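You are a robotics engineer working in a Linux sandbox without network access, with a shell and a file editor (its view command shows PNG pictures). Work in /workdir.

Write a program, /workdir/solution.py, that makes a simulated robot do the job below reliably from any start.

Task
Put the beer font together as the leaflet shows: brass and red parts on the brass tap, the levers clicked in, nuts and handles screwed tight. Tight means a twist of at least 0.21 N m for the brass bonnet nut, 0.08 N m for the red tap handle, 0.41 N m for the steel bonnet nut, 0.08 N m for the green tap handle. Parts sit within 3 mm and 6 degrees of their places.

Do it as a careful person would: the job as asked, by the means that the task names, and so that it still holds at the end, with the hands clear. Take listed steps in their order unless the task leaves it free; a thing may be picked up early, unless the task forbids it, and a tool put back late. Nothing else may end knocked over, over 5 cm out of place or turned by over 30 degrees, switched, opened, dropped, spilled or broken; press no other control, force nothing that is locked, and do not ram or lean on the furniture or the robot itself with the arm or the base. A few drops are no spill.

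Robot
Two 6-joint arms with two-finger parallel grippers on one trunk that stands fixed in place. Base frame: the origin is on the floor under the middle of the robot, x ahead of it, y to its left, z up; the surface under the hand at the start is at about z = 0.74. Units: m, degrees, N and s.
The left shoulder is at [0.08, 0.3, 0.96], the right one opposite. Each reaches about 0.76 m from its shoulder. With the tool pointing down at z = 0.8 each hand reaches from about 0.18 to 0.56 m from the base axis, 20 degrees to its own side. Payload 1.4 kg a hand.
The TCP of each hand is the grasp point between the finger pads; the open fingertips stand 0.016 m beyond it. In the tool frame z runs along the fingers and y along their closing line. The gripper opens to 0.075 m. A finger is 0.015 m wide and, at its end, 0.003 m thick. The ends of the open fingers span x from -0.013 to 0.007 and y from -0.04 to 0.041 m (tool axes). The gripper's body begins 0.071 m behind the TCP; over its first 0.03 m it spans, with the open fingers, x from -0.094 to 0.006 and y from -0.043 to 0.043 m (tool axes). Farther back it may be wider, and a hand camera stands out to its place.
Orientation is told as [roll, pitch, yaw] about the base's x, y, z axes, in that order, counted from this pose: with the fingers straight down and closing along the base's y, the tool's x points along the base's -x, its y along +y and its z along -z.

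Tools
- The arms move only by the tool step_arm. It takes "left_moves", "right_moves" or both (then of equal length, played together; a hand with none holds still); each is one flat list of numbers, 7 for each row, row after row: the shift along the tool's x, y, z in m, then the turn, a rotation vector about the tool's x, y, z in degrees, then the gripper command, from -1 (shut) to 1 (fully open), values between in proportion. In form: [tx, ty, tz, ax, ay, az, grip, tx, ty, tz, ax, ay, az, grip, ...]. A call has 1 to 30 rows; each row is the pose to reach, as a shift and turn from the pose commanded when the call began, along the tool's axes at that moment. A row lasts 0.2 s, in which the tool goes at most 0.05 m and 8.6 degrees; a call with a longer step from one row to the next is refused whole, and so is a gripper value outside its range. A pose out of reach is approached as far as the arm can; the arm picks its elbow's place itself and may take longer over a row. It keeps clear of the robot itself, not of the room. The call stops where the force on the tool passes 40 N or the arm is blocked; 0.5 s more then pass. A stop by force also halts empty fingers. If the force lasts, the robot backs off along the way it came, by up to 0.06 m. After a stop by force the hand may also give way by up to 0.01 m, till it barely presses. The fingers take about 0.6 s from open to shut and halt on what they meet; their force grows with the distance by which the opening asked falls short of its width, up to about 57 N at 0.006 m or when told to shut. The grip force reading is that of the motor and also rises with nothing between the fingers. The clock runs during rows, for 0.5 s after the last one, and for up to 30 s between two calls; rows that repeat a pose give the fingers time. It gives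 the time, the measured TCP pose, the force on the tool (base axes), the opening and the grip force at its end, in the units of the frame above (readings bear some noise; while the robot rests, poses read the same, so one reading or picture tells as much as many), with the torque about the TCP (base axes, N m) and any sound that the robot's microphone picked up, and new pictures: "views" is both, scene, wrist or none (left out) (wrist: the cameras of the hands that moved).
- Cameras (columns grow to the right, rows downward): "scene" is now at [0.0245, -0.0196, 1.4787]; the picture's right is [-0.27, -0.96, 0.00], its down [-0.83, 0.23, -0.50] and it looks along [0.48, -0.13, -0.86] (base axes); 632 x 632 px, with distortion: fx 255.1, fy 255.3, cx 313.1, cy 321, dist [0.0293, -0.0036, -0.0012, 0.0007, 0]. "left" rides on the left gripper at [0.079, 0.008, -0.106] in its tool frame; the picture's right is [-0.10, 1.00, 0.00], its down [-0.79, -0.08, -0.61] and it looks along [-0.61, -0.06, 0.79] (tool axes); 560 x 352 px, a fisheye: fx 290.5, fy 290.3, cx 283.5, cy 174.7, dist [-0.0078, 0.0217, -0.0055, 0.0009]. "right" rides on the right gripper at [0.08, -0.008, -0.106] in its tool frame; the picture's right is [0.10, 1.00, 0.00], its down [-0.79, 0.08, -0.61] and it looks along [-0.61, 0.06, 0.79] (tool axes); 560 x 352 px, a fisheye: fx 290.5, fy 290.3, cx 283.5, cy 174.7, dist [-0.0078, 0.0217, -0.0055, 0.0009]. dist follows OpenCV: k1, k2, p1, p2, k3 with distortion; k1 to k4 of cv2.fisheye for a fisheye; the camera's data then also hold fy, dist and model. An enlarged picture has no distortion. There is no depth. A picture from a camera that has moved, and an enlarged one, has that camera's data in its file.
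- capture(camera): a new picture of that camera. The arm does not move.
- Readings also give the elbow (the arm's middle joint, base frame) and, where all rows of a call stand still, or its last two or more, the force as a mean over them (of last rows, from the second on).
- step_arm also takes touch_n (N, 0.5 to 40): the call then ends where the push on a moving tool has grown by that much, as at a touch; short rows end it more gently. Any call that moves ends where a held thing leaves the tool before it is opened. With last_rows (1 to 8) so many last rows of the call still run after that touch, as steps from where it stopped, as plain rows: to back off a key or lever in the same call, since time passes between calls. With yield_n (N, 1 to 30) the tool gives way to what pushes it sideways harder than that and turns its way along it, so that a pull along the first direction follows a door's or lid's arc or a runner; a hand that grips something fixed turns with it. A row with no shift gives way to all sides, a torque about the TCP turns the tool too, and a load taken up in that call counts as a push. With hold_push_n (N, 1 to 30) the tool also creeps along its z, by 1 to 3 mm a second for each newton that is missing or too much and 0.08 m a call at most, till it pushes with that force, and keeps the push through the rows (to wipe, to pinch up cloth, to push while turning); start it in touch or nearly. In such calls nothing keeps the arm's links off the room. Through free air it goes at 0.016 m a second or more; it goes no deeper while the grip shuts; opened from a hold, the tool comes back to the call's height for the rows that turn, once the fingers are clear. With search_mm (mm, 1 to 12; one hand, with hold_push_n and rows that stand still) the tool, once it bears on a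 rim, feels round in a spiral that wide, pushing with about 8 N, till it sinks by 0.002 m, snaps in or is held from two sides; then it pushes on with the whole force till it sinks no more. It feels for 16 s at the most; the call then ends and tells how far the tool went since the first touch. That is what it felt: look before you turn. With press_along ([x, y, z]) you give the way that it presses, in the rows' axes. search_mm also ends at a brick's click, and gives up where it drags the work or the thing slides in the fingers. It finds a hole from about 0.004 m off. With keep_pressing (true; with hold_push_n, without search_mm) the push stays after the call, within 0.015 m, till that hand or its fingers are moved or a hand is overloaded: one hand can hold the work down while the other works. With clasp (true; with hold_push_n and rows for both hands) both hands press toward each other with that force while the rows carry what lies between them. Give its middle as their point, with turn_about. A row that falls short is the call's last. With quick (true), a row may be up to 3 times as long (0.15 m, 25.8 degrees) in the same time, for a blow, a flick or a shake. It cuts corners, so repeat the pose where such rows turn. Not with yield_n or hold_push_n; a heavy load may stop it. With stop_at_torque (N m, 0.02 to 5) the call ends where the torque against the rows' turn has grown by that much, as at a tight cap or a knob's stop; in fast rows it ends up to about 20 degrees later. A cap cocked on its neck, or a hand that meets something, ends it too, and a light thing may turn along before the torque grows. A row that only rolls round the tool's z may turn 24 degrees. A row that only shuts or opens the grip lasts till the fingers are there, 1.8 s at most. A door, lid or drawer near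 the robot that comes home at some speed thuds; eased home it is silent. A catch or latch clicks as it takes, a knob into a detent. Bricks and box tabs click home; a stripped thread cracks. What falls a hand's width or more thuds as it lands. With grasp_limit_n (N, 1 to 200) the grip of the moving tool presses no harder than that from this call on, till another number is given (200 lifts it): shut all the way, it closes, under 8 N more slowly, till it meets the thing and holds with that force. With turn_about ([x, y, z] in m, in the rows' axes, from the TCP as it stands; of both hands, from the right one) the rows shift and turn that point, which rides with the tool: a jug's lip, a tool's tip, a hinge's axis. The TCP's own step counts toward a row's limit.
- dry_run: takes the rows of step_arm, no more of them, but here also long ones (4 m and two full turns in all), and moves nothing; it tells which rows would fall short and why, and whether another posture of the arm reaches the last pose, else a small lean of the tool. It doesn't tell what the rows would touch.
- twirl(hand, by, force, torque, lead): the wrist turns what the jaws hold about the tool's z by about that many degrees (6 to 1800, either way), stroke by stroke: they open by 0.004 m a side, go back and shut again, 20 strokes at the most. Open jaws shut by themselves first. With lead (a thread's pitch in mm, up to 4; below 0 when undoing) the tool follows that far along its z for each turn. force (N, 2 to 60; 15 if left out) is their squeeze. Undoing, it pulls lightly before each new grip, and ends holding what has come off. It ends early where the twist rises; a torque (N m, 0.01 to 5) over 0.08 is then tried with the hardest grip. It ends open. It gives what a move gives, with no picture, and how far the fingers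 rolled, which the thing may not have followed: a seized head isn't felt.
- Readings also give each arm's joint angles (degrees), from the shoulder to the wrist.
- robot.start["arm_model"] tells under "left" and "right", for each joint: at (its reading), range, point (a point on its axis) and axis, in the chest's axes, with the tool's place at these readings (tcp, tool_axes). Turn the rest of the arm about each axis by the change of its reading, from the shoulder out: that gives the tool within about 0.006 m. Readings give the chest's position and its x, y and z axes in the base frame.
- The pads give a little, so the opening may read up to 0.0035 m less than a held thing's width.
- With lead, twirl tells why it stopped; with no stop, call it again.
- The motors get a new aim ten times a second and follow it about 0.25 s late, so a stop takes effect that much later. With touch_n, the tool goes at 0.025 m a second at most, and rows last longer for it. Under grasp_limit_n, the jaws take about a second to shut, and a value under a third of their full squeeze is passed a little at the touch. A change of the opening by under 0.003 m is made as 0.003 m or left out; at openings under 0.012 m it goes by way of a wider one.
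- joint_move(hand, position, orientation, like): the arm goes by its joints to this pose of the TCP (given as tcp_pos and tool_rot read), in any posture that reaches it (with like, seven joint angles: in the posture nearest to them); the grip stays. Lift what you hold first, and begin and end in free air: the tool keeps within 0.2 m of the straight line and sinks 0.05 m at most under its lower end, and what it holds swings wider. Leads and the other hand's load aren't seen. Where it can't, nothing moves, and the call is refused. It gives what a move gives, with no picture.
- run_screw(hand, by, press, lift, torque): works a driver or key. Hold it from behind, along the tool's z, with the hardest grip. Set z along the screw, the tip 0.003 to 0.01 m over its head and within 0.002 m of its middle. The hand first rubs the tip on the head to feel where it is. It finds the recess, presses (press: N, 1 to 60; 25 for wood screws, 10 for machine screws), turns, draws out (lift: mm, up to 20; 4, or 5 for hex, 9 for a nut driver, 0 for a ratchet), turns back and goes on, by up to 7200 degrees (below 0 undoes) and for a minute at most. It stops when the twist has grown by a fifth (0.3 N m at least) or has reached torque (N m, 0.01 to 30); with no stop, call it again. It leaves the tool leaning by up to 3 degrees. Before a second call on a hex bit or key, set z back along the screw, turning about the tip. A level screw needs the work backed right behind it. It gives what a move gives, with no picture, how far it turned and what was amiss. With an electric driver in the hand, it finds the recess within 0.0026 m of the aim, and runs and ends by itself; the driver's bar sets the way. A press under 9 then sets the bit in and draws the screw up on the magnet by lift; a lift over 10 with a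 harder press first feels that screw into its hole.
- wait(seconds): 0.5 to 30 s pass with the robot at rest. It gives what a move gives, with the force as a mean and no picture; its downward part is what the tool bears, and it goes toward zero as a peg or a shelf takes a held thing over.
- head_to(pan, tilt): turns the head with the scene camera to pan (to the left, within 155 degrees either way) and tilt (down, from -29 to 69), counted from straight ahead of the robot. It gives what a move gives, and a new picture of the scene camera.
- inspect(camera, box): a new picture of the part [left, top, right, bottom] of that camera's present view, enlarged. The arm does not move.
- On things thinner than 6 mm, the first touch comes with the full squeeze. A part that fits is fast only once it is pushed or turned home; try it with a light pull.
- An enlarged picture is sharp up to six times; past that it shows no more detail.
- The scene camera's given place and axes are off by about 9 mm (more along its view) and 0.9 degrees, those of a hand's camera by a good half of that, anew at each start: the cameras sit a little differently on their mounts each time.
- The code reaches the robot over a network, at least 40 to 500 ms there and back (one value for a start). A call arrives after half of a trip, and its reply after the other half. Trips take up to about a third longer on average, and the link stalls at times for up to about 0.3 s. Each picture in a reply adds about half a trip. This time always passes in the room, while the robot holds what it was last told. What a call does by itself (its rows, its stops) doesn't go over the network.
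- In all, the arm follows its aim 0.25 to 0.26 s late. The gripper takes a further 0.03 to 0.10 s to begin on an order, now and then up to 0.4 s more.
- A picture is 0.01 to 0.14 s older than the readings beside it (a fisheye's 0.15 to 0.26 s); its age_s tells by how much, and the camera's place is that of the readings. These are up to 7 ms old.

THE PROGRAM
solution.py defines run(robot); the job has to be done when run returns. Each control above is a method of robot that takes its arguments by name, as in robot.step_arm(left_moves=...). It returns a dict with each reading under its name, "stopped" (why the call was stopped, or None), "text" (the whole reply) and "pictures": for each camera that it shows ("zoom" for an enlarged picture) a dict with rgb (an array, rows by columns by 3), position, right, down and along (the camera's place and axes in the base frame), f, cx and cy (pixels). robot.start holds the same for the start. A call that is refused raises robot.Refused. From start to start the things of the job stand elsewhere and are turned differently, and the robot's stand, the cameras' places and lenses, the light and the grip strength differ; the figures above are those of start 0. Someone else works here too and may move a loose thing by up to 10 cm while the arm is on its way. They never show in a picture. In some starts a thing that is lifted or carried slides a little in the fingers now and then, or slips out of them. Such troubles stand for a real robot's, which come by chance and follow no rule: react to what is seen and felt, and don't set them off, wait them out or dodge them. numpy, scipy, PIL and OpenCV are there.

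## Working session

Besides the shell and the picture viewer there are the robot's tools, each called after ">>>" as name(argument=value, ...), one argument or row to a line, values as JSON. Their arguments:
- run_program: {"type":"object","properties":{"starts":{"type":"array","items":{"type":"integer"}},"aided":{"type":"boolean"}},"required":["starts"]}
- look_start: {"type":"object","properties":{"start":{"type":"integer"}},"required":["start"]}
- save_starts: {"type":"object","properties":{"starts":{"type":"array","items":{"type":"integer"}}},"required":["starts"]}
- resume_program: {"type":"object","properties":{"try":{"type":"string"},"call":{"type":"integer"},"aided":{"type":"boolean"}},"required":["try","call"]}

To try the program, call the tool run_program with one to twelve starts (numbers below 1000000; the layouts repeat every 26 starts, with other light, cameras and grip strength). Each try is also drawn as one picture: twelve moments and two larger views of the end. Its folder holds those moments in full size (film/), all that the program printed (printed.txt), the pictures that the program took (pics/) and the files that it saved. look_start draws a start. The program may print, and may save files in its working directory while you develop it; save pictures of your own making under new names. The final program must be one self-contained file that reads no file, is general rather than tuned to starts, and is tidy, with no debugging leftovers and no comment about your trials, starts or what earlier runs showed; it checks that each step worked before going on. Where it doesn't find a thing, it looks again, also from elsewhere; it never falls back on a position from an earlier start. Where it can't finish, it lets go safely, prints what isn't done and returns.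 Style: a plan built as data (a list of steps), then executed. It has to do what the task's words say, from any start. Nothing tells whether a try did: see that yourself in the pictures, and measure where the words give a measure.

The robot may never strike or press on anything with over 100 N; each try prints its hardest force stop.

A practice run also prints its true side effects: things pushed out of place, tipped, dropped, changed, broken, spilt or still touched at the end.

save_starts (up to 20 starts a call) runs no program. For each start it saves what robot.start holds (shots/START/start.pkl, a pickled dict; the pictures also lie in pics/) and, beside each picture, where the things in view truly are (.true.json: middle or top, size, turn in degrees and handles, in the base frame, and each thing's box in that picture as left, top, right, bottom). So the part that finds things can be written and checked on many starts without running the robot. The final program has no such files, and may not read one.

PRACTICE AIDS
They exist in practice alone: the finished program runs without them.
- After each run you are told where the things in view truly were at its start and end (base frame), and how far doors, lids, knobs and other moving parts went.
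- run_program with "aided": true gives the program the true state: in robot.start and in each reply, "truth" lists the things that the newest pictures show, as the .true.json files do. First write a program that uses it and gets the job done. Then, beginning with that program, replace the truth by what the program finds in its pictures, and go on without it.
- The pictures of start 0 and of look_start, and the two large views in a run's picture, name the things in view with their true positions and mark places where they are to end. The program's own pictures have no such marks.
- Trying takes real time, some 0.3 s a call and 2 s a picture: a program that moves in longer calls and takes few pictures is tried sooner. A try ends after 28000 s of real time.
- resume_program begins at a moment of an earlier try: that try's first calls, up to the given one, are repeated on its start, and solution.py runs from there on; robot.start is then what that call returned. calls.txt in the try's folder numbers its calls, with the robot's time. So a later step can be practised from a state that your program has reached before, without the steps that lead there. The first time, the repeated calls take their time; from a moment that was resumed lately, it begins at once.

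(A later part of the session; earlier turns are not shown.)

View /workdir/pics/a.png

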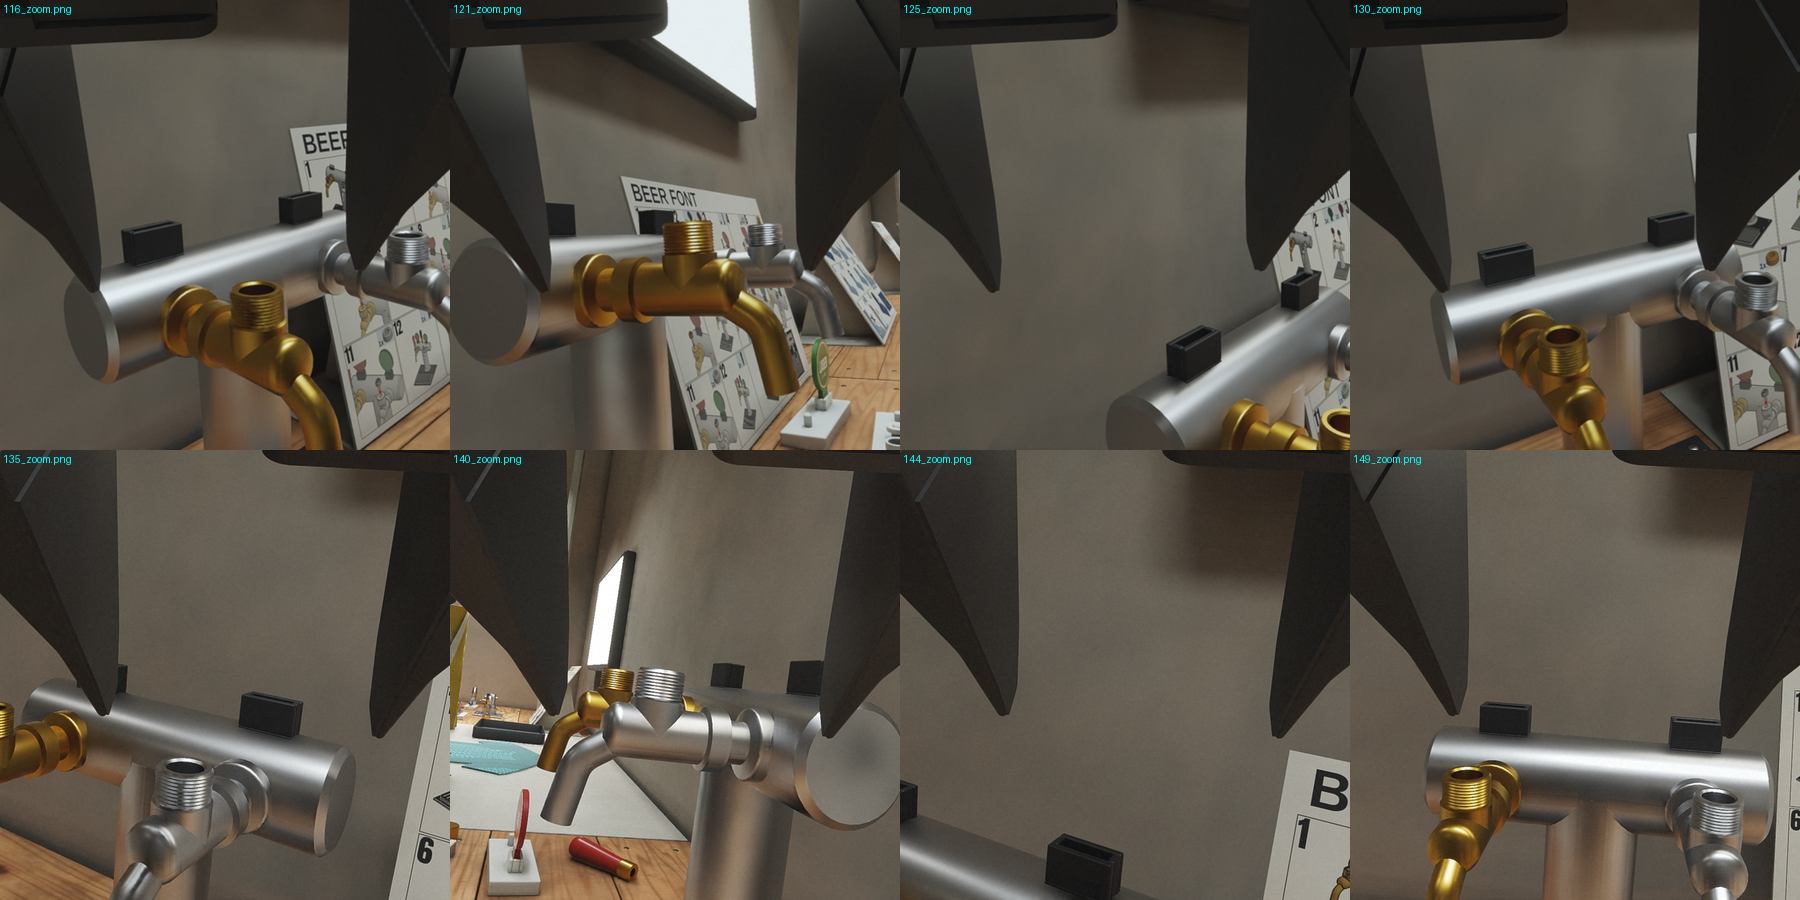

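```bash
cd /workdir && ls -la . src runs && cat src/a_core.py
```

```text
.:
total 10012
drwxr-xr-x  7 agent agent    4096 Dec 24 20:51 .
drwxr-xr-x 22 root  root     4096 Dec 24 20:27 ..
-rw-r--r--  1 agent agent 9589300 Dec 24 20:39 cal0.pkl
-rw-r--r--  1 agent agent    3107 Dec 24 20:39 cal0.py
-rw-r--r--  1 agent agent     537 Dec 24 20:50 cal008.pkl
-rw-r--r--  1 agent agent    2875 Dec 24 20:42 cal1.py
-rw-r--r--  1 agent agent   90944 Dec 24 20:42 cal1_1.pkl
-rw-r--r--  1 agent agent   86600 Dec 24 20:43 cal1_2.pkl
-rw-r--r--  1 agent agent   91122 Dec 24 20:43 cal1_3.pkl
-rw-r--r--  1 agent agent   77417 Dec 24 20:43 cal1_4.pkl
-rw-r--r--  1 agent agent   86646 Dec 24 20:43 cal1_5.pkl
-rw-r--r--  1 agent agent   90673 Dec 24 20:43 cal1_6.pkl
-rw-r--r--  1 agent agent    1833 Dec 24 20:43 cal2.py
-rw-r--r--  1 agent agent    2880 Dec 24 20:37 devlib.py
-rw-r--r--  1 agent agent    1056 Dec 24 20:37 e1.py
-rw-r--r--  1 agent agent    1063 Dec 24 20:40 e2.py
-rw-r--r--  1 agent agent    2526 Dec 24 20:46 e3.py
-rw-r--r--  1 agent agent    1566 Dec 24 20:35 geo.py
-rw-r--r--  1 agent agent    2076 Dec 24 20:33 kin.py
-rwxr-xr-x  1 agent agent      96 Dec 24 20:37 mk.sh
-rw-r--r--  1 agent agent    2672 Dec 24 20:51 off.py
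-rw-r--r--  1 agent agent     954 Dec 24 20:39 ortho.py
drwxr-xr-x  2 agent agent    4096 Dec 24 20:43 pics
drwxr-xr-x 13 agent agent    4096 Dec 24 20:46 runs
-rw-r--r--  1 agent agent     825 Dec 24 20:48 sheet.py
drwxr-xr-x 18 agent agent    4096 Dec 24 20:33 shots
-rw-r--r--  1 agent agent    5406 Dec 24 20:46 solution.py
drwxr-xr-x  2 agent agent    4096 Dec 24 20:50 src
drwxr-xr-x  3 agent agent    4096 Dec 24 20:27 start0
-rw-r--r--  1 agent agent     667 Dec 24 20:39 t1.py
-rw-r--r--  1 agent agent     631 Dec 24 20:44 t2.py
-rw-r--r--  1 agent agent     566 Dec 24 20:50 t3.py
-rw-r--r--  1 agent agent    1229 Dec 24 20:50 t4.py
-rw-r--r--  1 agent agent     739 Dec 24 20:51 t5.py
-rw-r--r--  1 agent agent    1338 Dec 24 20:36 truecam.py

runs:
total 52
drwxr-xr-x 13 agent agent 4096 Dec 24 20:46 .
drwxr-xr-x  7 agent agent 4096 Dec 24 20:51 ..
drwxr-xr-x  3 agent agent 4096 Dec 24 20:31 002_start1
drwxr-xr-x  4 agent agent 4096 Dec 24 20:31 003_start0
drwxr-xr-x  4 agent agent 4096 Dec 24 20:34 005_start0
drwxr-xr-x  4 agent agent 4096 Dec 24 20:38 006_start0
drwxr-xr-x  4 agent agent 4096 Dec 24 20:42 007_start1
drwxr-xr-x  4 agent agent 4096 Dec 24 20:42 007_start2
drwxr-xr-x  4 agent agent 4096 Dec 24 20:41 007_start3
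drwxr-xr-x  4 agent agent 4096 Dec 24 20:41 007_start4
drwxr-xr-x  4 agent agent 4096 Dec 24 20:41 007_start5
drwxr-xr-x  4 agent agent 4096 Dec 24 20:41 007_start6
drwxr-xr-x  4 agent agent 4096 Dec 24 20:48 008_start0

src:
total 28
drwxr-xr-x 2 agent agent 4096 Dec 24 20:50 .
drwxr-xr-x 7 agent agent 4096 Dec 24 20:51 ..
-rw-r--r-- 1 agent agent 9866 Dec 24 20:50 a_core.py
-rw-r--r-- 1 agent agent 8167 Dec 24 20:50 b_calib.py
"""Assemble a two-tap beer font with two arms.

The robot maps the bench with its head camera, calibrates both arms against that map, and then works
through PLAN. Lengths are in metres and angles in radians unless a name says otherwise. A pose is a
4 x 4 matrix in the base frame.
"""
import itertools
from dataclasses import dataclass, field

import cv2
import numpy as np
from scipy import ndimage
from scipy.optimize import least_squares
from scipy.spatial.transform import Rotation

MM = 0.001
DEG = np.pi / 180
TABLE = 0.74
UP = np.array([0.0, 0.0, 1.0])
TOOL_DOWN = np.diag([-1.0, 1.0, -1.0])
FULL_GAP = 0.075


class Trouble(Exception):
    """A step did not work out."""


# ---------------------------------------------------------------------------------------------- geometry

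def unit(v):
    v = np.asarray(v, float)
    return v / np.maximum(np.linalg.norm(v, axis=-1, keepdims=True), 1e-12)


def wrap(angle):
    return (angle + np.pi) % (2 * np.pi) - np.pi


def rotation(vector):
    return Rotation.from_rotvec(np.array(vector, float)).as_matrix()


def rotation_vector(matrix):
    return Rotation.from_matrix(matrix).as_rotvec()


def about(axis, angle):
    """Rotation matrices about the coordinate axis 0, 1 or 2, for any array of angles."""
    angle = np.asarray(angle, float)
    i, j = (axis + 1) % 3, (axis + 2) % 3
    out = np.zeros(angle.shape + (3, 3))
    out[..., axis, axis] = 1
    out[..., i, i] = out[..., j, j] = np.cos(angle)
    out[..., j, i] = np.sin(angle)
    out[..., i, j] = -np.sin(angle)
    return out


def pose(position=(0, 0, 0), axes=np.eye(3)):
    position, axes = np.asarray(position, float), np.asarray(axes, float)
    out = np.zeros(np.broadcast_shapes(position.shape[:-1], axes.shape[:-2]) + (4, 4))
    out[..., :3, :3], out[..., :3, 3], out[..., 3, 3] = axes, position, 1
    return out


def small_pose(six):
    return pose(six[:3], rotation(six[3:]))


def inverse(frame):
    back = np.swapaxes(frame[..., :3, :3], -1, -2)
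    return pose(-np.einsum('...ij,...j->...i', back, frame[..., :3, 3]), back)


def apply(frame, points):
    """Points (n x 3, or one) carried by one pose or by each of many."""
    points = np.asarray(points, float)
    if points.ndim == 1:
        return frame[..., :3, :3] @ points + frame[..., :3, 3]
    return points @ np.swapaxes(frame[..., :3, :3], -1, -2) + frame[..., None, :3, 3]


def shifted(frame, shift):
    return pose(frame[..., :3, 3] + shift, frame[..., :3, :3])


def turned(frame, centre, matrix):
    return pose(centre + np.einsum('...ij,...j->...i', matrix, frame[..., :3, 3] - centre), matrix @ frame[..., :3, :3])


def along(position, axis):
    """A pose whose z axis is the given one."""
    axis = unit(axis)
    side = unit(np.cross(UP if abs(axis[2]) < 0.7 else [1, 0, 0], axis))
    return pose(position, np.array([np.cross(side, axis), side, axis]).T)


def tool_axes(heading, lean):
    """The fingers lean from straight down toward the heading; they close along a level line."""
    return about(2, heading) @ about(1, -np.asarray(lean)) @ TOOL_DOWN


def line(start, end, step=0.02, turn=6 * DEG):
    """Evenly spaced poses after start, up to end."""
    shift, spin = end[:3, 3] - start[:3, 3], rotation_vector(end[:3, :3] @ start[:3, :3].T)
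    count = int(max(1, np.ceil(np.linalg.norm(shift) / step), np.ceil(np.linalg.norm(spin) / turn)))
    share = np.arange(1, count + 1)[:, None] / count
    return pose(start[:3, 3] + share * shift, rotation(share * spin) @ start[:3, :3])


class Arm:
    """Closed-form kinematics: a turning base, three parallel pitch joints and a two-joint wrist."""
    JOINTS = [0, 1, 3, 4, 5, 6]
    HOME = np.radians([0, 0, 90, 90, 90, 0])

    def __init__(self, start, side):
        model = start['arm_model'][side]
        at = np.radians(model['at'])[self.JOINTS]
        axes = unit(np.array(model['axis'])[self.JOINTS])
        points = np.array(model['point'])[self.JOINTS] + np.round(start['chest position'], 3)
        self.limits = np.radians(model['range'])[self.JOINTS]
        frame, home_points, home_axes = np.eye(4), [], []
        for point, axis, change in zip(points, axes, self.HOME - at):
            home_points.append(apply(frame, point))
            home_axes.append(frame[:3, :3] @ axis)
            frame = frame @ turned(np.eye(4), point, rotation(axis * change))
        base, shoulder, elbow, knuckle, side_joint, roll_joint = home_points
        wrist = np.array([roll_joint[0], base[1], side_joint[2]])
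        flat = np.array([1, 0, 1])
        self.signs = np.sign([home_axes[0][2], home_axes[4][0], home_axes[5][2]])
        self.base = base
        self.links = [(b - a) * flat for a, b in zip((base, shoulder, elbow, knuckle), (shoulder, elbow, knuckle, wrist))]
        self.reach = TOOL_DOWN.T @ ((apply(frame, np.array(model['tcp']) + np.round(start['chest position'], 3)) - wrist) * flat)

    def chain(self, q):
        """The places of shoulder, elbow, knuckle and wrist, and the pose of the tool."""
        d = np.asarray(q) - self.HOME
        yaw = about(2, self.signs[0] * d[..., 0])
        pitch, place, places = 0 * d[..., 0], self.base, []
        for k, link in enumerate(self.links):
            pitch = pitch + (d[..., k] if k else 0)
            axes = yaw @ about(1, pitch)
            place = place + axes @ link
            places.append(place)
        axes = axes @ about(0, self.signs[1] * d[..., 4]) @ about(2, self.signs[2] * d[..., 5]) @ TOOL_DOWN
        return np.stack(places, -2), pose(place + axes @ self.reach, axes)

    def forward(self, q):
        return self.chain(q)[1]

    def solve(self, tool):
        """Joint angles for tool poses; NaN where the arm is too short."""
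        wrist = apply(tool, -self.reach) - self.base
        yaw = np.arctan2(wrist[..., 1], wrist[..., 0])
        m = about(2, -yaw) @ tool[..., :3, :3] @ TOOL_DOWN
        pitch = np.arctan2(m[..., 0, 2], m[..., 2, 2])
        side = np.arcsin(np.clip(-m[..., 1, 2], -1, 1))
        roll = np.arctan2(m[..., 1, 0], m[..., 1, 1])
        first, upper, fore, last = (link[2] + 1j * link[0] for link in self.links)
        span = wrist[..., 2] + 1j * np.hypot(wrist[..., 0], wrist[..., 1]) - first - last * np.exp(1j * pitch)
        cosine = (abs(span) ** 2 - abs(upper) ** 2 - abs(fore) ** 2) / (2 * abs(upper) * abs(fore))
        elbow = np.arccos(np.where(abs(cosine) <= 1, cosine, np.nan)) - np.angle(fore / upper)
        with np.errstate(invalid='ignore'):
            shoulder = np.angle(span / (upper + fore * np.exp(1j * elbow)))
        return self.HOME + np.stack([self.signs[0] * yaw, shoulder, elbow, pitch - shoulder - elbow,
                                     self.signs[1] * side, self.signs[2] * roll], -1)

    def slack(self, q):
        """The least angle left to a joint's limit or to a stretched elbow; negative where out of reach."""
        low = self.limits[:, 0].copy()
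        low[2] = 22 * DEG
        return np.nan_to_num(np.minimum(q - low, self.limits[:, 1] - q).min(-1), nan=-1)


class View:
    """A picture with its lens and its camera's pose (x right, y down, z along the view)."""

    def __init__(self, picture):
        self.rgb = np.ascontiguousarray(picture['rgb'])
        self.told = pose(picture['position'], Rotation.from_matrix(
            np.array([picture['right'], picture['down'], picture['along']]).T).as_matrix())
        self.frame = self.told
        self.focal = np.array([picture['f'], picture.get('fy', picture['f'])], float)
        self.centre = np.array([picture['cx'], picture['cy']], float)
        self.model = picture.get('model')
        self.dist = np.array(picture.get('dist', ()), float)

    @property
    def position(self):
        return self.frame[:3, 3]

    @property
    def size(self):
        return np.array(self.rgb.shape[1::-1])

    def project(self, points, frame=None):
        frame = self.frame if frame is None else frame
        local = (points - frame[:3, 3]) @ frame[:3, :3]
        flat = local[..., :2] / np.maximum(local[..., 2:], 1e-4)
        r2 = (flat ** 2).sum(-1, keepdims=True)
        if self.model == 'fisheye':
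            angle = np.arctan(np.sqrt(r2 + 1e-12))
            flat = flat * angle * np.polyval(np.r_[self.dist[::-1], 1], angle ** 2) / np.sqrt(r2 + 1e-12)
        elif self.model:
            k1, k2, p1, p2, k3 = self.dist
            x, y, r2 = flat[..., :1], flat[..., 1:], np.minimum(r2, 4)
            flat = flat * np.polyval([k3, k2, k1, 1], r2) + np.concatenate(
                [2 * p1 * x * y + p2 * (r2 + 2 * x * x), 2 * p2 * x * y + p1 * (r2 + 2 * y * y)], -1)
        return flat * self.focal + self.centre

    def rays(self, pixels):
        pixels = np.asarray(pixels, float)
        flat = (pixels - self.centre) / self.focal
        if self.model:
            undistort = cv2.fisheye.undistortPoints if self.model == 'fisheye' else cv2.undistortPoints
            flat = undistort(flat.reshape(-1, 1, 2), np.eye(3), self.dist).reshape(pixels.shape)
        return unit(np.concatenate([flat, np.ones_like(flat[..., :1])], -1) @ self.frame[:3, :3].T)

    def on_level(self, pixels, height):
        return at_height(self.position, self.rays(pixels), height)

    def inside(self, pixels, margin=0):
        return ((pixels >= margin) & (pixels <= self.size - 1 - margin)).all(-1)


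def at_height(origin, rays, height):
    return origin + rays * (height - origin[2]) / rays[..., 2:]


def sample(image, pixels):
    """Bilinear samples of an image at an array of pixel places."""
    flat = np.clip(pixels, -1e4, 1e4).reshape(-1, 2).astype(np.float32)
    padded = np.resize(flat, (-(-len(flat) // 1024), 1024, 2))
    out = cv2.remap(image, padded, None, cv2.INTER_LINEAR, borderMode=cv2.BORDER_REPLICATE)
    return out.reshape((-1,) + image.shape[2:])[:len(flat)].reshape(pixels.shape[:-1] + image.shape[2:])
```

```bash
cd /workdir && cat src/b_calib.py && cat off.py && cat devlib.py && cat mk.sh && cat sheet.py
```

```text
# ---------------------------------------------------------------------------------------------- calibration

CAMERA_SLACK = np.array([2.5 * MM, 2.5 * MM, 5 * MM, 0.35 * DEG, 0.35 * DEG, 0.35 * DEG])
HEAD_SLACK = 1.8 * CAMERA_SLACK
JOINT_SLACK = 3 * DEG
GEAR_PLAY = np.radians([0.15, 0.08, 0.08, 0.12, 0.15, 0.2])
FINGERTIP = np.array([6.0, 1.2, 16.0]) * MM


class BenchMap:
    """The head camera's pictures laid flat on a level plane: x grows upward, y to the left."""

    def __init__(self, views, low, high, step, height=TABLE):
        self.views, self.high, self.step, self.height = views, np.asarray(high, float), step, height
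        rows, columns = ((self.high - low) / step).astype(int)
        self.points = self.place(np.stack(np.meshgrid(np.arange(columns), np.arange(rows)), -1))
        total, weight = np.zeros((rows, columns, 3), np.float32), np.zeros((rows, columns), np.float32)
        for view in views:
            pixels = view.project(self.points).astype(np.float32)
            share = np.clip(np.minimum(pixels, view.size - 1 - pixels).min(-1), 0, 20).astype(np.float32) * (view.focal[0] / 1000) ** 4
            total += cv2.remap(cv2.GaussianBlur(view.rgb, (0, 0), max(0.3, 0.6 * step * view.focal[0])), pixels, None, cv2.INTER_LINEAR) * share[..., None]
            weight += share
        self.seen = weight > 0
        self.rgb = (total / np.maximum(weight, 1e-6)[..., None]).astype(np.float32)

    def place(self, pixels):
        flat = self.high - self.step * np.asarray(pixels)[..., ::-1]
        return np.concatenate([flat, np.full_like(flat[..., :1], self.height)], -1)

    def pixel(self, points):
        return ((self.high - np.asarray(points)[..., :2]) / self.step)[..., ::-1]


def grain(rgb):
    grey = np.log(rgb.astype(np.float32).mean(-1) + 10)
    return cv2.GaussianBlur(grey, (0, 0), 1.0) - cv2.GaussianBlur(grey, (0, 0), 6)


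def looks_like_wood(rgb):
    red, green, blue = np.moveaxis(rgb.astype(np.float32) + 1, -1, 0)
    return (red > 45) & (red > 1.25 * blue) & (green > 0.45 * red) & (green < red)


def match_grain(bench, view, radius, frame):
    """Pixels of a hand camera's picture and the places on the bench map that show the same wood."""
    offset = bench.points - frame[:3, 3]
    near = (offset @ frame[:3, 2] > 0.03) & (np.linalg.norm(offset, axis=-1) < 0.5)
    pixels = np.full(near.shape + (2,), -10, np.float32)
    pixels[near] = view.project(bench.points[near], frame)
    flat = cv2.remap(view.rgb, pixels, None, cv2.INTER_LINEAR)
    half, pitch = (24, 16) if radius > 10 else (16, 14)
    clean = cv2.blur(looks_like_wood(flat).astype(np.float32), (2 * half + 9, 2 * half + 9)) > 0.96
    mine, theirs = grain(flat), cv2.copyMakeBorder(grain(bench.rgb), *[radius] * 4, cv2.BORDER_CONSTANT)
    seen, places = [], []
    for row, column in half + pitch * np.argwhere(clean[half:-half:pitch, half:-half:pitch]):
        score = cv2.matchTemplate(theirs[row - half:row + half + 2 * radius + 1, column - half:column + half + 2 * radius + 1],
                                  mine[row - half:row + half + 1, column - half:column + half + 1], cv2.TM_CCOEFF_NORMED)
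        _, best, _, (i, j) = cv2.minMaxLoc(score)
        if best > 0.55 and 0 < i < 2 * radius and 0 < j < 2 * radius:
            seen.append(pixels[row, column])
            places.append([column - radius + i + summit(score[j, i - 1:i + 2]), row - radius + j + summit(score[j - 1:j + 2, i])])
    return np.reshape(seen, (-1, 2)), bench.place(np.reshape(places, (-1, 2)))


def summit(three):
    """Where the parabola through three evenly spaced values peaks, counted from the middle one."""
    before, middle, after = np.moveaxis(three, -1, 0)
    return np.clip(0.5 * (before - after) / np.minimum(before + after - 2 * middle, -1e-9), -0.5, 0.5)


def sight_bench(bench, view):
    """Matches between a hand camera's picture and the bench map that agree on one camera pose, or None."""
    change, slack = np.zeros(6), np.array([0.02] * 3 + [0.08] * 3)
    for radius, scales in ((36, (12, 4)), (9, (1.5,)), (4, (0.7,))):
        seen, places = match_grain(bench, view, radius, view.frame @ small_pose(change))
        if len(seen) < 15:
            return None
        for scale in scales:
            fit = least_squares(lambda x: np.r_[(view.project(places, view.frame @ small_pose(x)) - seen).ravel(), x / slack],
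                                change, loss='cauchy', f_scale=scale, x_scale=slack)
            change = fit.x
    good = np.flatnonzero(np.linalg.norm(fit.fun[:-6].reshape(-1, 2), axis=1) < 1.0)
    if len(good) < max(30, 0.5 * len(seen)):
        return None
    good = good[np.linspace(0, len(good) - 1, min(len(good), 70)).astype(int)]
    head = bench.views[0].frame
    return seen[good], unit(places[good] - head[:3, 3]) @ head[:3, :3]


def fingertips(gap):
    return FINGERTIP * np.array([[1, 1, 1], [1, -1, 1]]) + np.array([[0, gap / 2, 0], [0, -gap / 2, 0]])


def sight_fingertips(views, tool, gap):
    """The pixels of both fingertips, from pictures that differ only in what lies behind them."""
    view = views[-1]
    light = cv2.GaussianBlur(np.max([v.rgb.astype(np.float32).mean(-1) for v in views], 0), (0, 0), 0.8)
    pixels = np.stack(np.meshgrid(*map(np.arange, view.size)), -1)
    found = []
    for tip in fingertips(gap):
        guess, root = view.project(apply(tool, [tip, tip - [0, 0, 0.02]]))
        way, scale = unit(guess - root), view.focal[0] / 0.14
        window = np.linalg.norm(pixels - guess, axis=-1) < 0.016 * scale
        dark, bright = np.percentile(light[window], [4, 60])
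        labels, count = ndimage.label(window & (light < (dark + bright) / 2))
        if not count or bright < 1.5 * dark:
            return None
        finger = pixels[labels == 1 + np.argmax(np.bincount(labels.ravel())[1:])]
        length = finger @ way
        end = finger[length > length.max() - 1.0 * MM * scale]
        if np.ptp(end @ [way[1], -way[0]]) > 4 * MM * scale:
            return None
        found.append(end.mean(0) + way * (length.max() - (end @ way).mean()))
    return np.array(found)


class Calibration:
    """What is wrong in the readings: the joints' zeros and the seats of the three cameras."""

    def __init__(self, arms):
        self.arms = arms
        self.head = np.zeros(6)
        self.zeros = {side: np.zeros(6) for side in arms}
        self.seats = {side: np.zeros(6) for side in arms}
        self.bench_sights, self.finger_sights = [], []

    def correction(self, side, q, extra=0):
        """The pose that takes what rides on the hand from where it is read to where it is."""
        arm = self.arms[side]
        return arm.forward(q + self.zeros[side] + extra) @ inverse(arm.forward(q))

    def fit(self, head_told):
        """Adjust all to the sights so far; returns the root mean square miss in pixels."""
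        sides = list(self.arms)
        slack = np.concatenate([HEAD_SLACK] + [np.r_[[JOINT_SLACK] * 6, CAMERA_SLACK]] * 2 + [GEAR_PLAY] * len(self.bench_sights))

        def misses(x):
            self.head, *rest = (x * slack).reshape(-1, 6)
            self.zeros, self.seats = dict(zip(sides, rest[0:4:2])), dict(zip(sides, rest[1:4:2]))
            head, out = head_told @ small_pose(self.head), []
            for (side, q, view, seen, rays), play in zip(self.bench_sights, rest[4:]):
                frame = self.correction(side, q, play) @ view.told @ small_pose(self.seats[side])
                out.append((view.project(at_height(head[:3, 3], rays @ head[:3, :3].T, TABLE), frame) - seen).ravel() / 0.6)
            for side, view, tips, seen in self.finger_sights:
                out.append((view.project(tips, view.told @ small_pose(self.seats[side])) - seen).ravel() / 1.0)
            return np.concatenate(out + [x])

        start = np.concatenate([self.head] + [np.r_[self.zeros[s], self.seats[s]] for s in sides] + [np.zeros(6 * len(self.bench_sights))])
        left = misses(least_squares(misses, start / slack, loss='soft_l1', f_scale=2, ftol=1e-4).x)
        self.plays = left[-len(slack):][30:].reshape(-1, 6) * GEAR_PLAY
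        return 0.6 * np.sqrt(np.mean(left[:-len(slack)] ** 2))
# offline helpers
import pickle,glob,json,time
from PIL import Image
for _f in sorted(glob.glob('/workdir/src/[a-x]_*.py')): exec(compile(open(_f).read(),_f,'exec'))
import geo,kin
from sheet import sheet
np.set_printoptions(precision=2,suppress=True,linewidth=200)
def pics(run):
    log=[d for d in pickle.load(open(f'runs/{run}/log.pkl','rb')) if d['pictures']]
    fs=[f for f in sorted(glob.glob(f'runs/{run}/pics/*.png'),key=lambda f:int(f.split('/')[-1].split('_')[0])) if not f.split('/')[-1].startswith('000')]
    assert len(fs)==len(log),(len(fs),len(log))
    out=[]
    for d,f in zip(log,fs):
        v=View(geo.load(f));v.cam=d['args'].get('camera','scene');v.d=d;v.file=f;v.idx=int(f.split('/')[-1].split('_')[0]);out.append(v)
    return out
def qof(d,h): return np.radians(d[h+'_joint angles'])[Arm.JOINTS]
def toolof(d,h): return pose(d[h+'_tcp_pos'],kin.rot_from_rpy(d[h+'_tool_rot']))
def seat(cal,v):
    if v.cam=='scene': v.frame=v.told@small_pose(cal.head)
    else: v.frame=cal.correction(v.cam,qof(v.d,v.cam))@v.told@small_pose(cal.seats[v.cam])
def plane_img(v,origin,ex,ey,xr,yr,res,grid=10):
    """warp view to plane; x to right, y up; ranges in mm"""
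    xs=np.arange(xr[0],xr[1],res);ys=np.arange(yr[1],yr[0],-res)
    P=np.asarray(origin)+MM*(xs[None,:,None]*np.asarray(ex)+ys[:,None,None]*np.asarray(ey))
    im=cv2.remap(v.rgb,v.project(P).astype(np.float32),None,cv2.INTER_CUBIC)
    im=(255*(im/255.)**0.7).astype(np.uint8);ov=im.copy()
    for x in range(int(np.ceil(xr[0]/grid))*grid,int(xr[1]),grid):
        u=int(round((x-xr[0])/res));cv2.line(ov,(u,0),(u,len(ys)),(0,255,255) if x else (255,0,255),1)
    for y in range(int(np.ceil(yr[0]/grid))*grid,int(yr[1]),grid):
        u=int(round((yr[1]-y)/res));cv2.line(ov,(0,u),(len(xs),u),(0,255,255) if y else (255,0,255),1)
    im=cv2.addWeighted(im,0.7,ov,0.3,0)
    k=max(1,int(np.ceil(28*res/grid)))*grid
    for x in range(int(np.ceil(xr[0]/k))*k,int(xr[1]),k): cv2.putText(im,str(x),(int((x-xr[0])/res)-8,len(ys)-3),0,0.35,(0,0,255),1)
    for y in range(int(np.ceil(yr[0]/k))*k,int(yr[1]),k): cv2.putText(im,str(y),(2,int((yr[1]-y)/res)+3),0,0.35,(0,0,255),1)
    return im
def save(ims,cols,name='pics/a.png'):
    h=max(i.shape[0] for i in ims);w=max(i.shape[1] for i in ims)
    W=np.zeros((h*(-(-len(ims)//cols)),w*cols,3),np.uint8)
    for k,i in enumerate(ims): W[(k//cols)*h:(k//cols)*h+i.shape[0],(k%cols)*w:(k%cols)*w+i.shape[1]]=i
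    Image.fromarray(W).save(name)
def cal008():
    S=pickle.load(open('shots/0/start.pkl','rb'))
    cal=Calibration({h:Arm(S,h) for h in('left','right')});cal.head,cal.zeros,cal.seats=pickle.load(open('cal008.pkl','rb'));return cal
import numpy as np, pickle
from scipy.spatial.transform import Rotation as Rot
np.set_printoptions(precision=4,suppress=True,linewidth=200)
R0=np.array([[-1,0,0],[0,1,0],[0,0,-1.]])
def rot_from_rpy(rpy): return Rot.from_euler('xyz',rpy,degrees=True).as_matrix()@R0
def rpy_from_rot(R): return Rot.from_matrix(R@R0.T).as_euler('xyz',degrees=True)
class Dev:
    def __init__(s,robot):
        s.r=robot; s.log=[]; s.last=dict(robot.start); s.n=0
        s.cmd={h:s.pose(h) for h in('left','right')}; s.grip={'left':1,'right':1}
    def call(s,name,**k):
        r=getattr(s.r,name)(**k); s.n+=1
        s.last.update({a:b for a,b in r.items() if a!='pictures'})
        d=dict(s.last); d['pictures']={c:{a:b for a,b in p.items() if a!='rgb'} for c,p in r.get('pictures',{}).items()}
        d['call']=name; d['args']=k; d['n']=s.n; d['cmd']=dict(s.cmd); s.log.append(d); return r
    def save(s): pickle.dump(s.log,open('log.pkl','wb'))
    def pose(s,h): return np.array(s.last[h+'_tcp_pos']),rot_from_rpy(s.last[h+'_tool_rot'])
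    def show(s,h,tag=''):
        p,R=s.pose(h);c=s.cmd[h]
        print(s.n,tag,h,'t',s.last['clock'],p,s.last[h+'_tool_rot'],'err mm',((p-c[0])*1000).round(1),'F',s.last[h+'_contact_force'],'T',s.last[h+'_wrist_torque'],'gap',s.last[h+'_finger_gap'],s.last[h+'_gripper_force'],s.last['stopped'] or '')
    def jm(s,h,p,o):
        try:
            s.call('joint_move',hand=h,position=list(map(float,p)),orientation=list(map(float,o))); s.cmd[h]=(np.array(p,float),rot_from_rpy(o)); s.show(h,'jm'); return True
        except s.r.Refused as e: print('refused',p,o,e); return False
    def go(s,h,p=None,R=None,grip=None,step=0.03,astep=8,hold=0,quiet=False,**k):
        p0,Ra=s.cmd[h]
        p=p0 if p is None else np.array(p,float); R=Ra if R is None else np.array(R,float)
        if R.shape==(3,): R=rot_from_rpy(R)
        if grip is not None: s.grip[h]=grip
        t=Ra.T@(p-p0); w=np.degrees(Rot.from_matrix(Ra.T@R).as_rotvec())
        n=int(max(1,np.ceil(np.linalg.norm(t)/step),np.ceil(np.linalg.norm(w)/astep)))
        rows=[]
        for i in list(range(1,n+1))+[n]*hold: rows+=list(t*i/n)+list(w*i/n)+[s.grip[h]]
        r=s.call('step_arm',**{h+'_moves':[float(x) for x in rows]},**k)
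        s.cmd[h]=(p,R)
        if not quiet: s.show(h,'go')
        if r['stopped']: s.cmd[h]=s.pose(h)
        return r
    def cap(s,h): return s.call('capture',camera=h)['pictures'][h]
    def ins(s,h,b): return s.call('inspect',camera=h,box=[int(x) for x in b])['pictures']['zoom']
    def thing(s,name,near=None):
        c=[t for t in s.last['truth'] if t['name']==name]
        if near is not None: c.sort(key=lambda t:np.linalg.norm(np.array(t['centre'])-near))
        return c[0] if c else None
    def tell(s,name,near=None):
        t=s.thing(name,near); print('     truth',name,t and (t['centre'],t['yaw'],t['tilt'],t['foot_top_z']))
#!/bin/bash
# usage: mk.sh exp.py  -> solution.py = devlib + exp
cat devlib.py $1 > solution.py
import sys,glob
from PIL import Image,ImageDraw
def sheet(files,cols,size,out='pics/a.png',rot=False):
    ims=[Image.open(f).convert('RGB') if isinstance(f,str) else Image.fromarray(f) for f in files]
    h=max(int(size*i.size[1]/i.size[0]) for i in ims)
    W=Image.new('RGB',(cols*size,h*((len(ims)+cols-1)//cols)))
    for k,im in enumerate(ims):
        if rot: im=im.rotate(180)
        im=im.resize((size,int(size*im.size[1]/im.size[0])),Image.LANCZOS)
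        ImageDraw.Draw(im).text((3,3),files[k].split('/')[-1] if isinstance(files[k],str) else str(k),fill=(0,255,255))
        W.paste(im,((k%cols)*size,(k//cols)*h))
    W.save(out)
if __name__=='__main__':
    run,cols,size,rot=sys.argv[1:5]
    sheet([glob.glob(f'runs/{run}/pics/{int(i):03d}_*.png')[0] for i in sys.argv[5:]],int(cols),int(size),rot=rot=='r')
```

```bash
cd /workdir && cat e3.py && cat geo.py && cat t5.py && python3 sheet.py 008_start0 4 400 r 116 121 125 130 135 140 144 149
```

```text
def run(robot):
    d=Dev(robot); d.show=lambda *a,**k:None
    d.jm('right',[0.25,-0.55,1.0],[0,0,-50])
    d.jm('left',[0.25,0.55,1.0],[0,0,50])
    r=d.call('head_to',pan=0,tilt=60)
    c=r['pictures']['scene']
    def zoom(P0,half):
        P=(np.array(P0)-c['position'])@np.array([c['right'],c['down'],c['along']]).T
        u,v=P[:2]/P[2]*c['f']+[c['cx'],c['cy']]
        w=c['f']*half/P[2]
        d.ins('scene',[u-w,v-w,u+w,v+w])
    for x in (0.57,0.35):
        for y in (0.25,0.01,-0.23,-0.47): zoom([x,y,0.74],0.15)
    zoom([0.52,-0.09,0.98],0.12)
    for h,s in (('left',1),('right',-1)):
        for p,o in [([0.40,0.30,0.90],[0,0,0]),([0.38,0.3,0.90],[0,0,-70]),([0.38,0.3,0.90],[0,0,70]),([0.42,0.3,0.92],[0,-25,0]),([0.33,0.25,0.92],[25,10,-10]),
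                ([0.26,0.05,0.90],[0,0,-45]),([0.35,0.2,0.98],[-25,-20,-30]),([0.45,0.25,0.88],[0,-10,-10]),([0.30,0.30,0.88],[0,15,0])]:
            if d.jm(h,np.array(p)*[1,s,1],np.array(o)*[s,1,s]):
                d.call('wait',seconds=0.5); d.cap(h)
        d.jm(h,[0.36,0.3*s,0.9],[0,0,0])
        d.ins(h,[170,90,400,320])
        d.go(h,grip=0,hold=4);d.ins(h,[170,90,400,320])
        d.go(h,grip=-1,hold=4);d.ins(h,[170,90,400,320]);d.ins(h,[240,100,330,190])
        d.go(h,grip=1,hold=4)
        d.jm(h,[0.25,0.55*s,1.0],[0,0,50*s])
    # gripper from the scene camera
    for o in ([0,-90,-30],[90,-0,60],[0,-60,-30],[0,-20,-100]):
        pass
    def R(z,y):
        z=np.array(z,float);z/=np.linalg.norm(z);y=np.array(y,float);y-=z*(y@z);y/=np.linalg.norm(y);return np.array([np.cross(y,z),y,z]).T
    for p,z,y in (([0.33,-0.05,1.12],[0,-1,0],[1,0,0]),([0.33,-0.05,1.12],[0,-1,0],[0.6,0,-0.8]),([0.33,-0.05,1.12],[0,-1,0],[0.8,0,0.6]),([0.33,-0.05,1.12],[0,-1,0],[-0.6,0,0.8]),([0.33,-0.05,1.12],[0,-1,0],[0.1,0,1])):
        if d.jm('left',p,rpy_from_rot(R(z,y))):
            d.call('wait',seconds=0.5); zoom([0.33,0.05,1.12],0.16)
    d.jm('left',[0.3,0.3,1.05],[0,-40,0])
    for p,o in (([0.43,0.03,1.02],[0,-40,-35]),([0.44,0.06,0.97],[0,-55,-60]),([0.50,0.08,1.08],[0,-40,-40]),([0.40,0.0,1.06],[0,-35,-20])):
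        if d.jm('left',p,o):
            d.call('wait',seconds=0.5); d.cap('left'); d.ins('left',[170,60,400,290])
    d.jm('left',[0.3,0.3,1.05],[0,-40,0])
    for p,o in (([0.43,-0.20,1.02],[0,-40,25]),([0.46,-0.26,0.97],[0,-55,70]),([0.50,-0.2,1.08],[0,-40,20]),([0.38,-0.1,1.04],[0,-40,0])):
        if d.jm('right',p,o):
            d.call('wait',seconds=0.5); d.cap('right'); d.ins('right',[170,60,400,290])
    d.save()
import numpy as np, json, cv2
from PIL import Image
def load(path):
    c=json.load(open(path.replace('.png','.json')))
    c={k:(np.array(v) if isinstance(v,list) else v) for k,v in c.items()}
    c['rgb']=np.array(Image.open(path).convert('RGB'))
    return c
def axes(c): return np.array([c['right'],c['down'],c['along']]).T
def ray(c,uv):
    uv=np.atleast_2d(np.array(uv,float))
    K=np.array([[c['f'],0,c['cx']],[0,c.get('fy',c['f']),c['cy']],[0,0,1]])
    if c.get('model')=='fisheye': n=cv2.fisheye.undistortPoints(uv[:,None],K,np.array(c['dist']))[:,0]
    elif c.get('model')=='radial': n=cv2.undistortPoints(uv[:,None],K,np.array(c['dist']))[:,0]
    else: n=(uv-[c['cx'],c['cy']])/c['f']
    d=np.c_[n,np.ones(len(n))]@axes(c).T
    return d/np.linalg.norm(d,axis=1)[:,None]
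def proj(c,P):
    P=(np.atleast_2d(P)-c['position'])@axes(c)
    K=np.array([[c['f'],0,c['cx']],[0,c.get('fy',c['f']),c['cy']],[0,0,1]])
    if c.get('model')=='fisheye': return cv2.fisheye.distortPoints((P[:,:2]/P[:,2:])[:,None],K,np.array(c['dist']))[:,0]
    if c.get('model')=='radial': return cv2.projectPoints(P,np.zeros(3),np.zeros(3),K,np.array(c['dist']))[0][:,0]
    return P[:,:2]/P[:,2:]*c['f']+[c['cx'],c['cy']]
def onz(c,uv,z):
    d=ray(c,uv); return c['position']+d*((z-c['position'][2])/d[:,2])[:,None]
def tri(obs):
    A=np.zeros((3,3));b=np.zeros(3)
    for c,uv in obs:
        d=ray(c,uv)[0];M=np.eye(3)-np.outer(d,d);A+=M;b+=M@c['position']
    p=np.linalg.solve(A,b)
    return p,[np.linalg.norm(np.cross(p-c['position'],ray(c,uv)[0])) for c,uv in obs]
from off import *
V={v.idx:v for v in pics('008_start0')};cal=cal008()
for v in V.values(): seat(cal,v)
ims=[]
for i,ey,o in ((102,[-1,0,0],[0,0,0]),(106,[0,1,0],[-0.045,0,0])):
    v=V[i];T=cal.correction('left',qof(v.d,'left'))@toolof(v.d,'left');print(apply(inverse(T),v.position))
    ims.append(plane_img(v,apply(T,o),T[:3,2],T[:3,:3]@ey,(-270,40),(-110,110),0.33))
v=V[102];T=cal.correction('left',qof(v.d,'left'))@toolof(v.d,'left');s=np.sign(apply(inverse(T),v.position)[1])
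ims.append(plane_img(v,apply(T,[0,s*0.04,0]),T[:3,2],-T[:3,0],(-110,30),(-20,100),0.18))
v=V[106];T=cal.correction('left',qof(v.d,'left'))@toolof(v.d,'left')
ims.append(plane_img(v,apply(T,[-0.01,0,0]),T[:3,2],T[:3,1],(-110,30),(-80,80),0.24))
save(ims,2)
```

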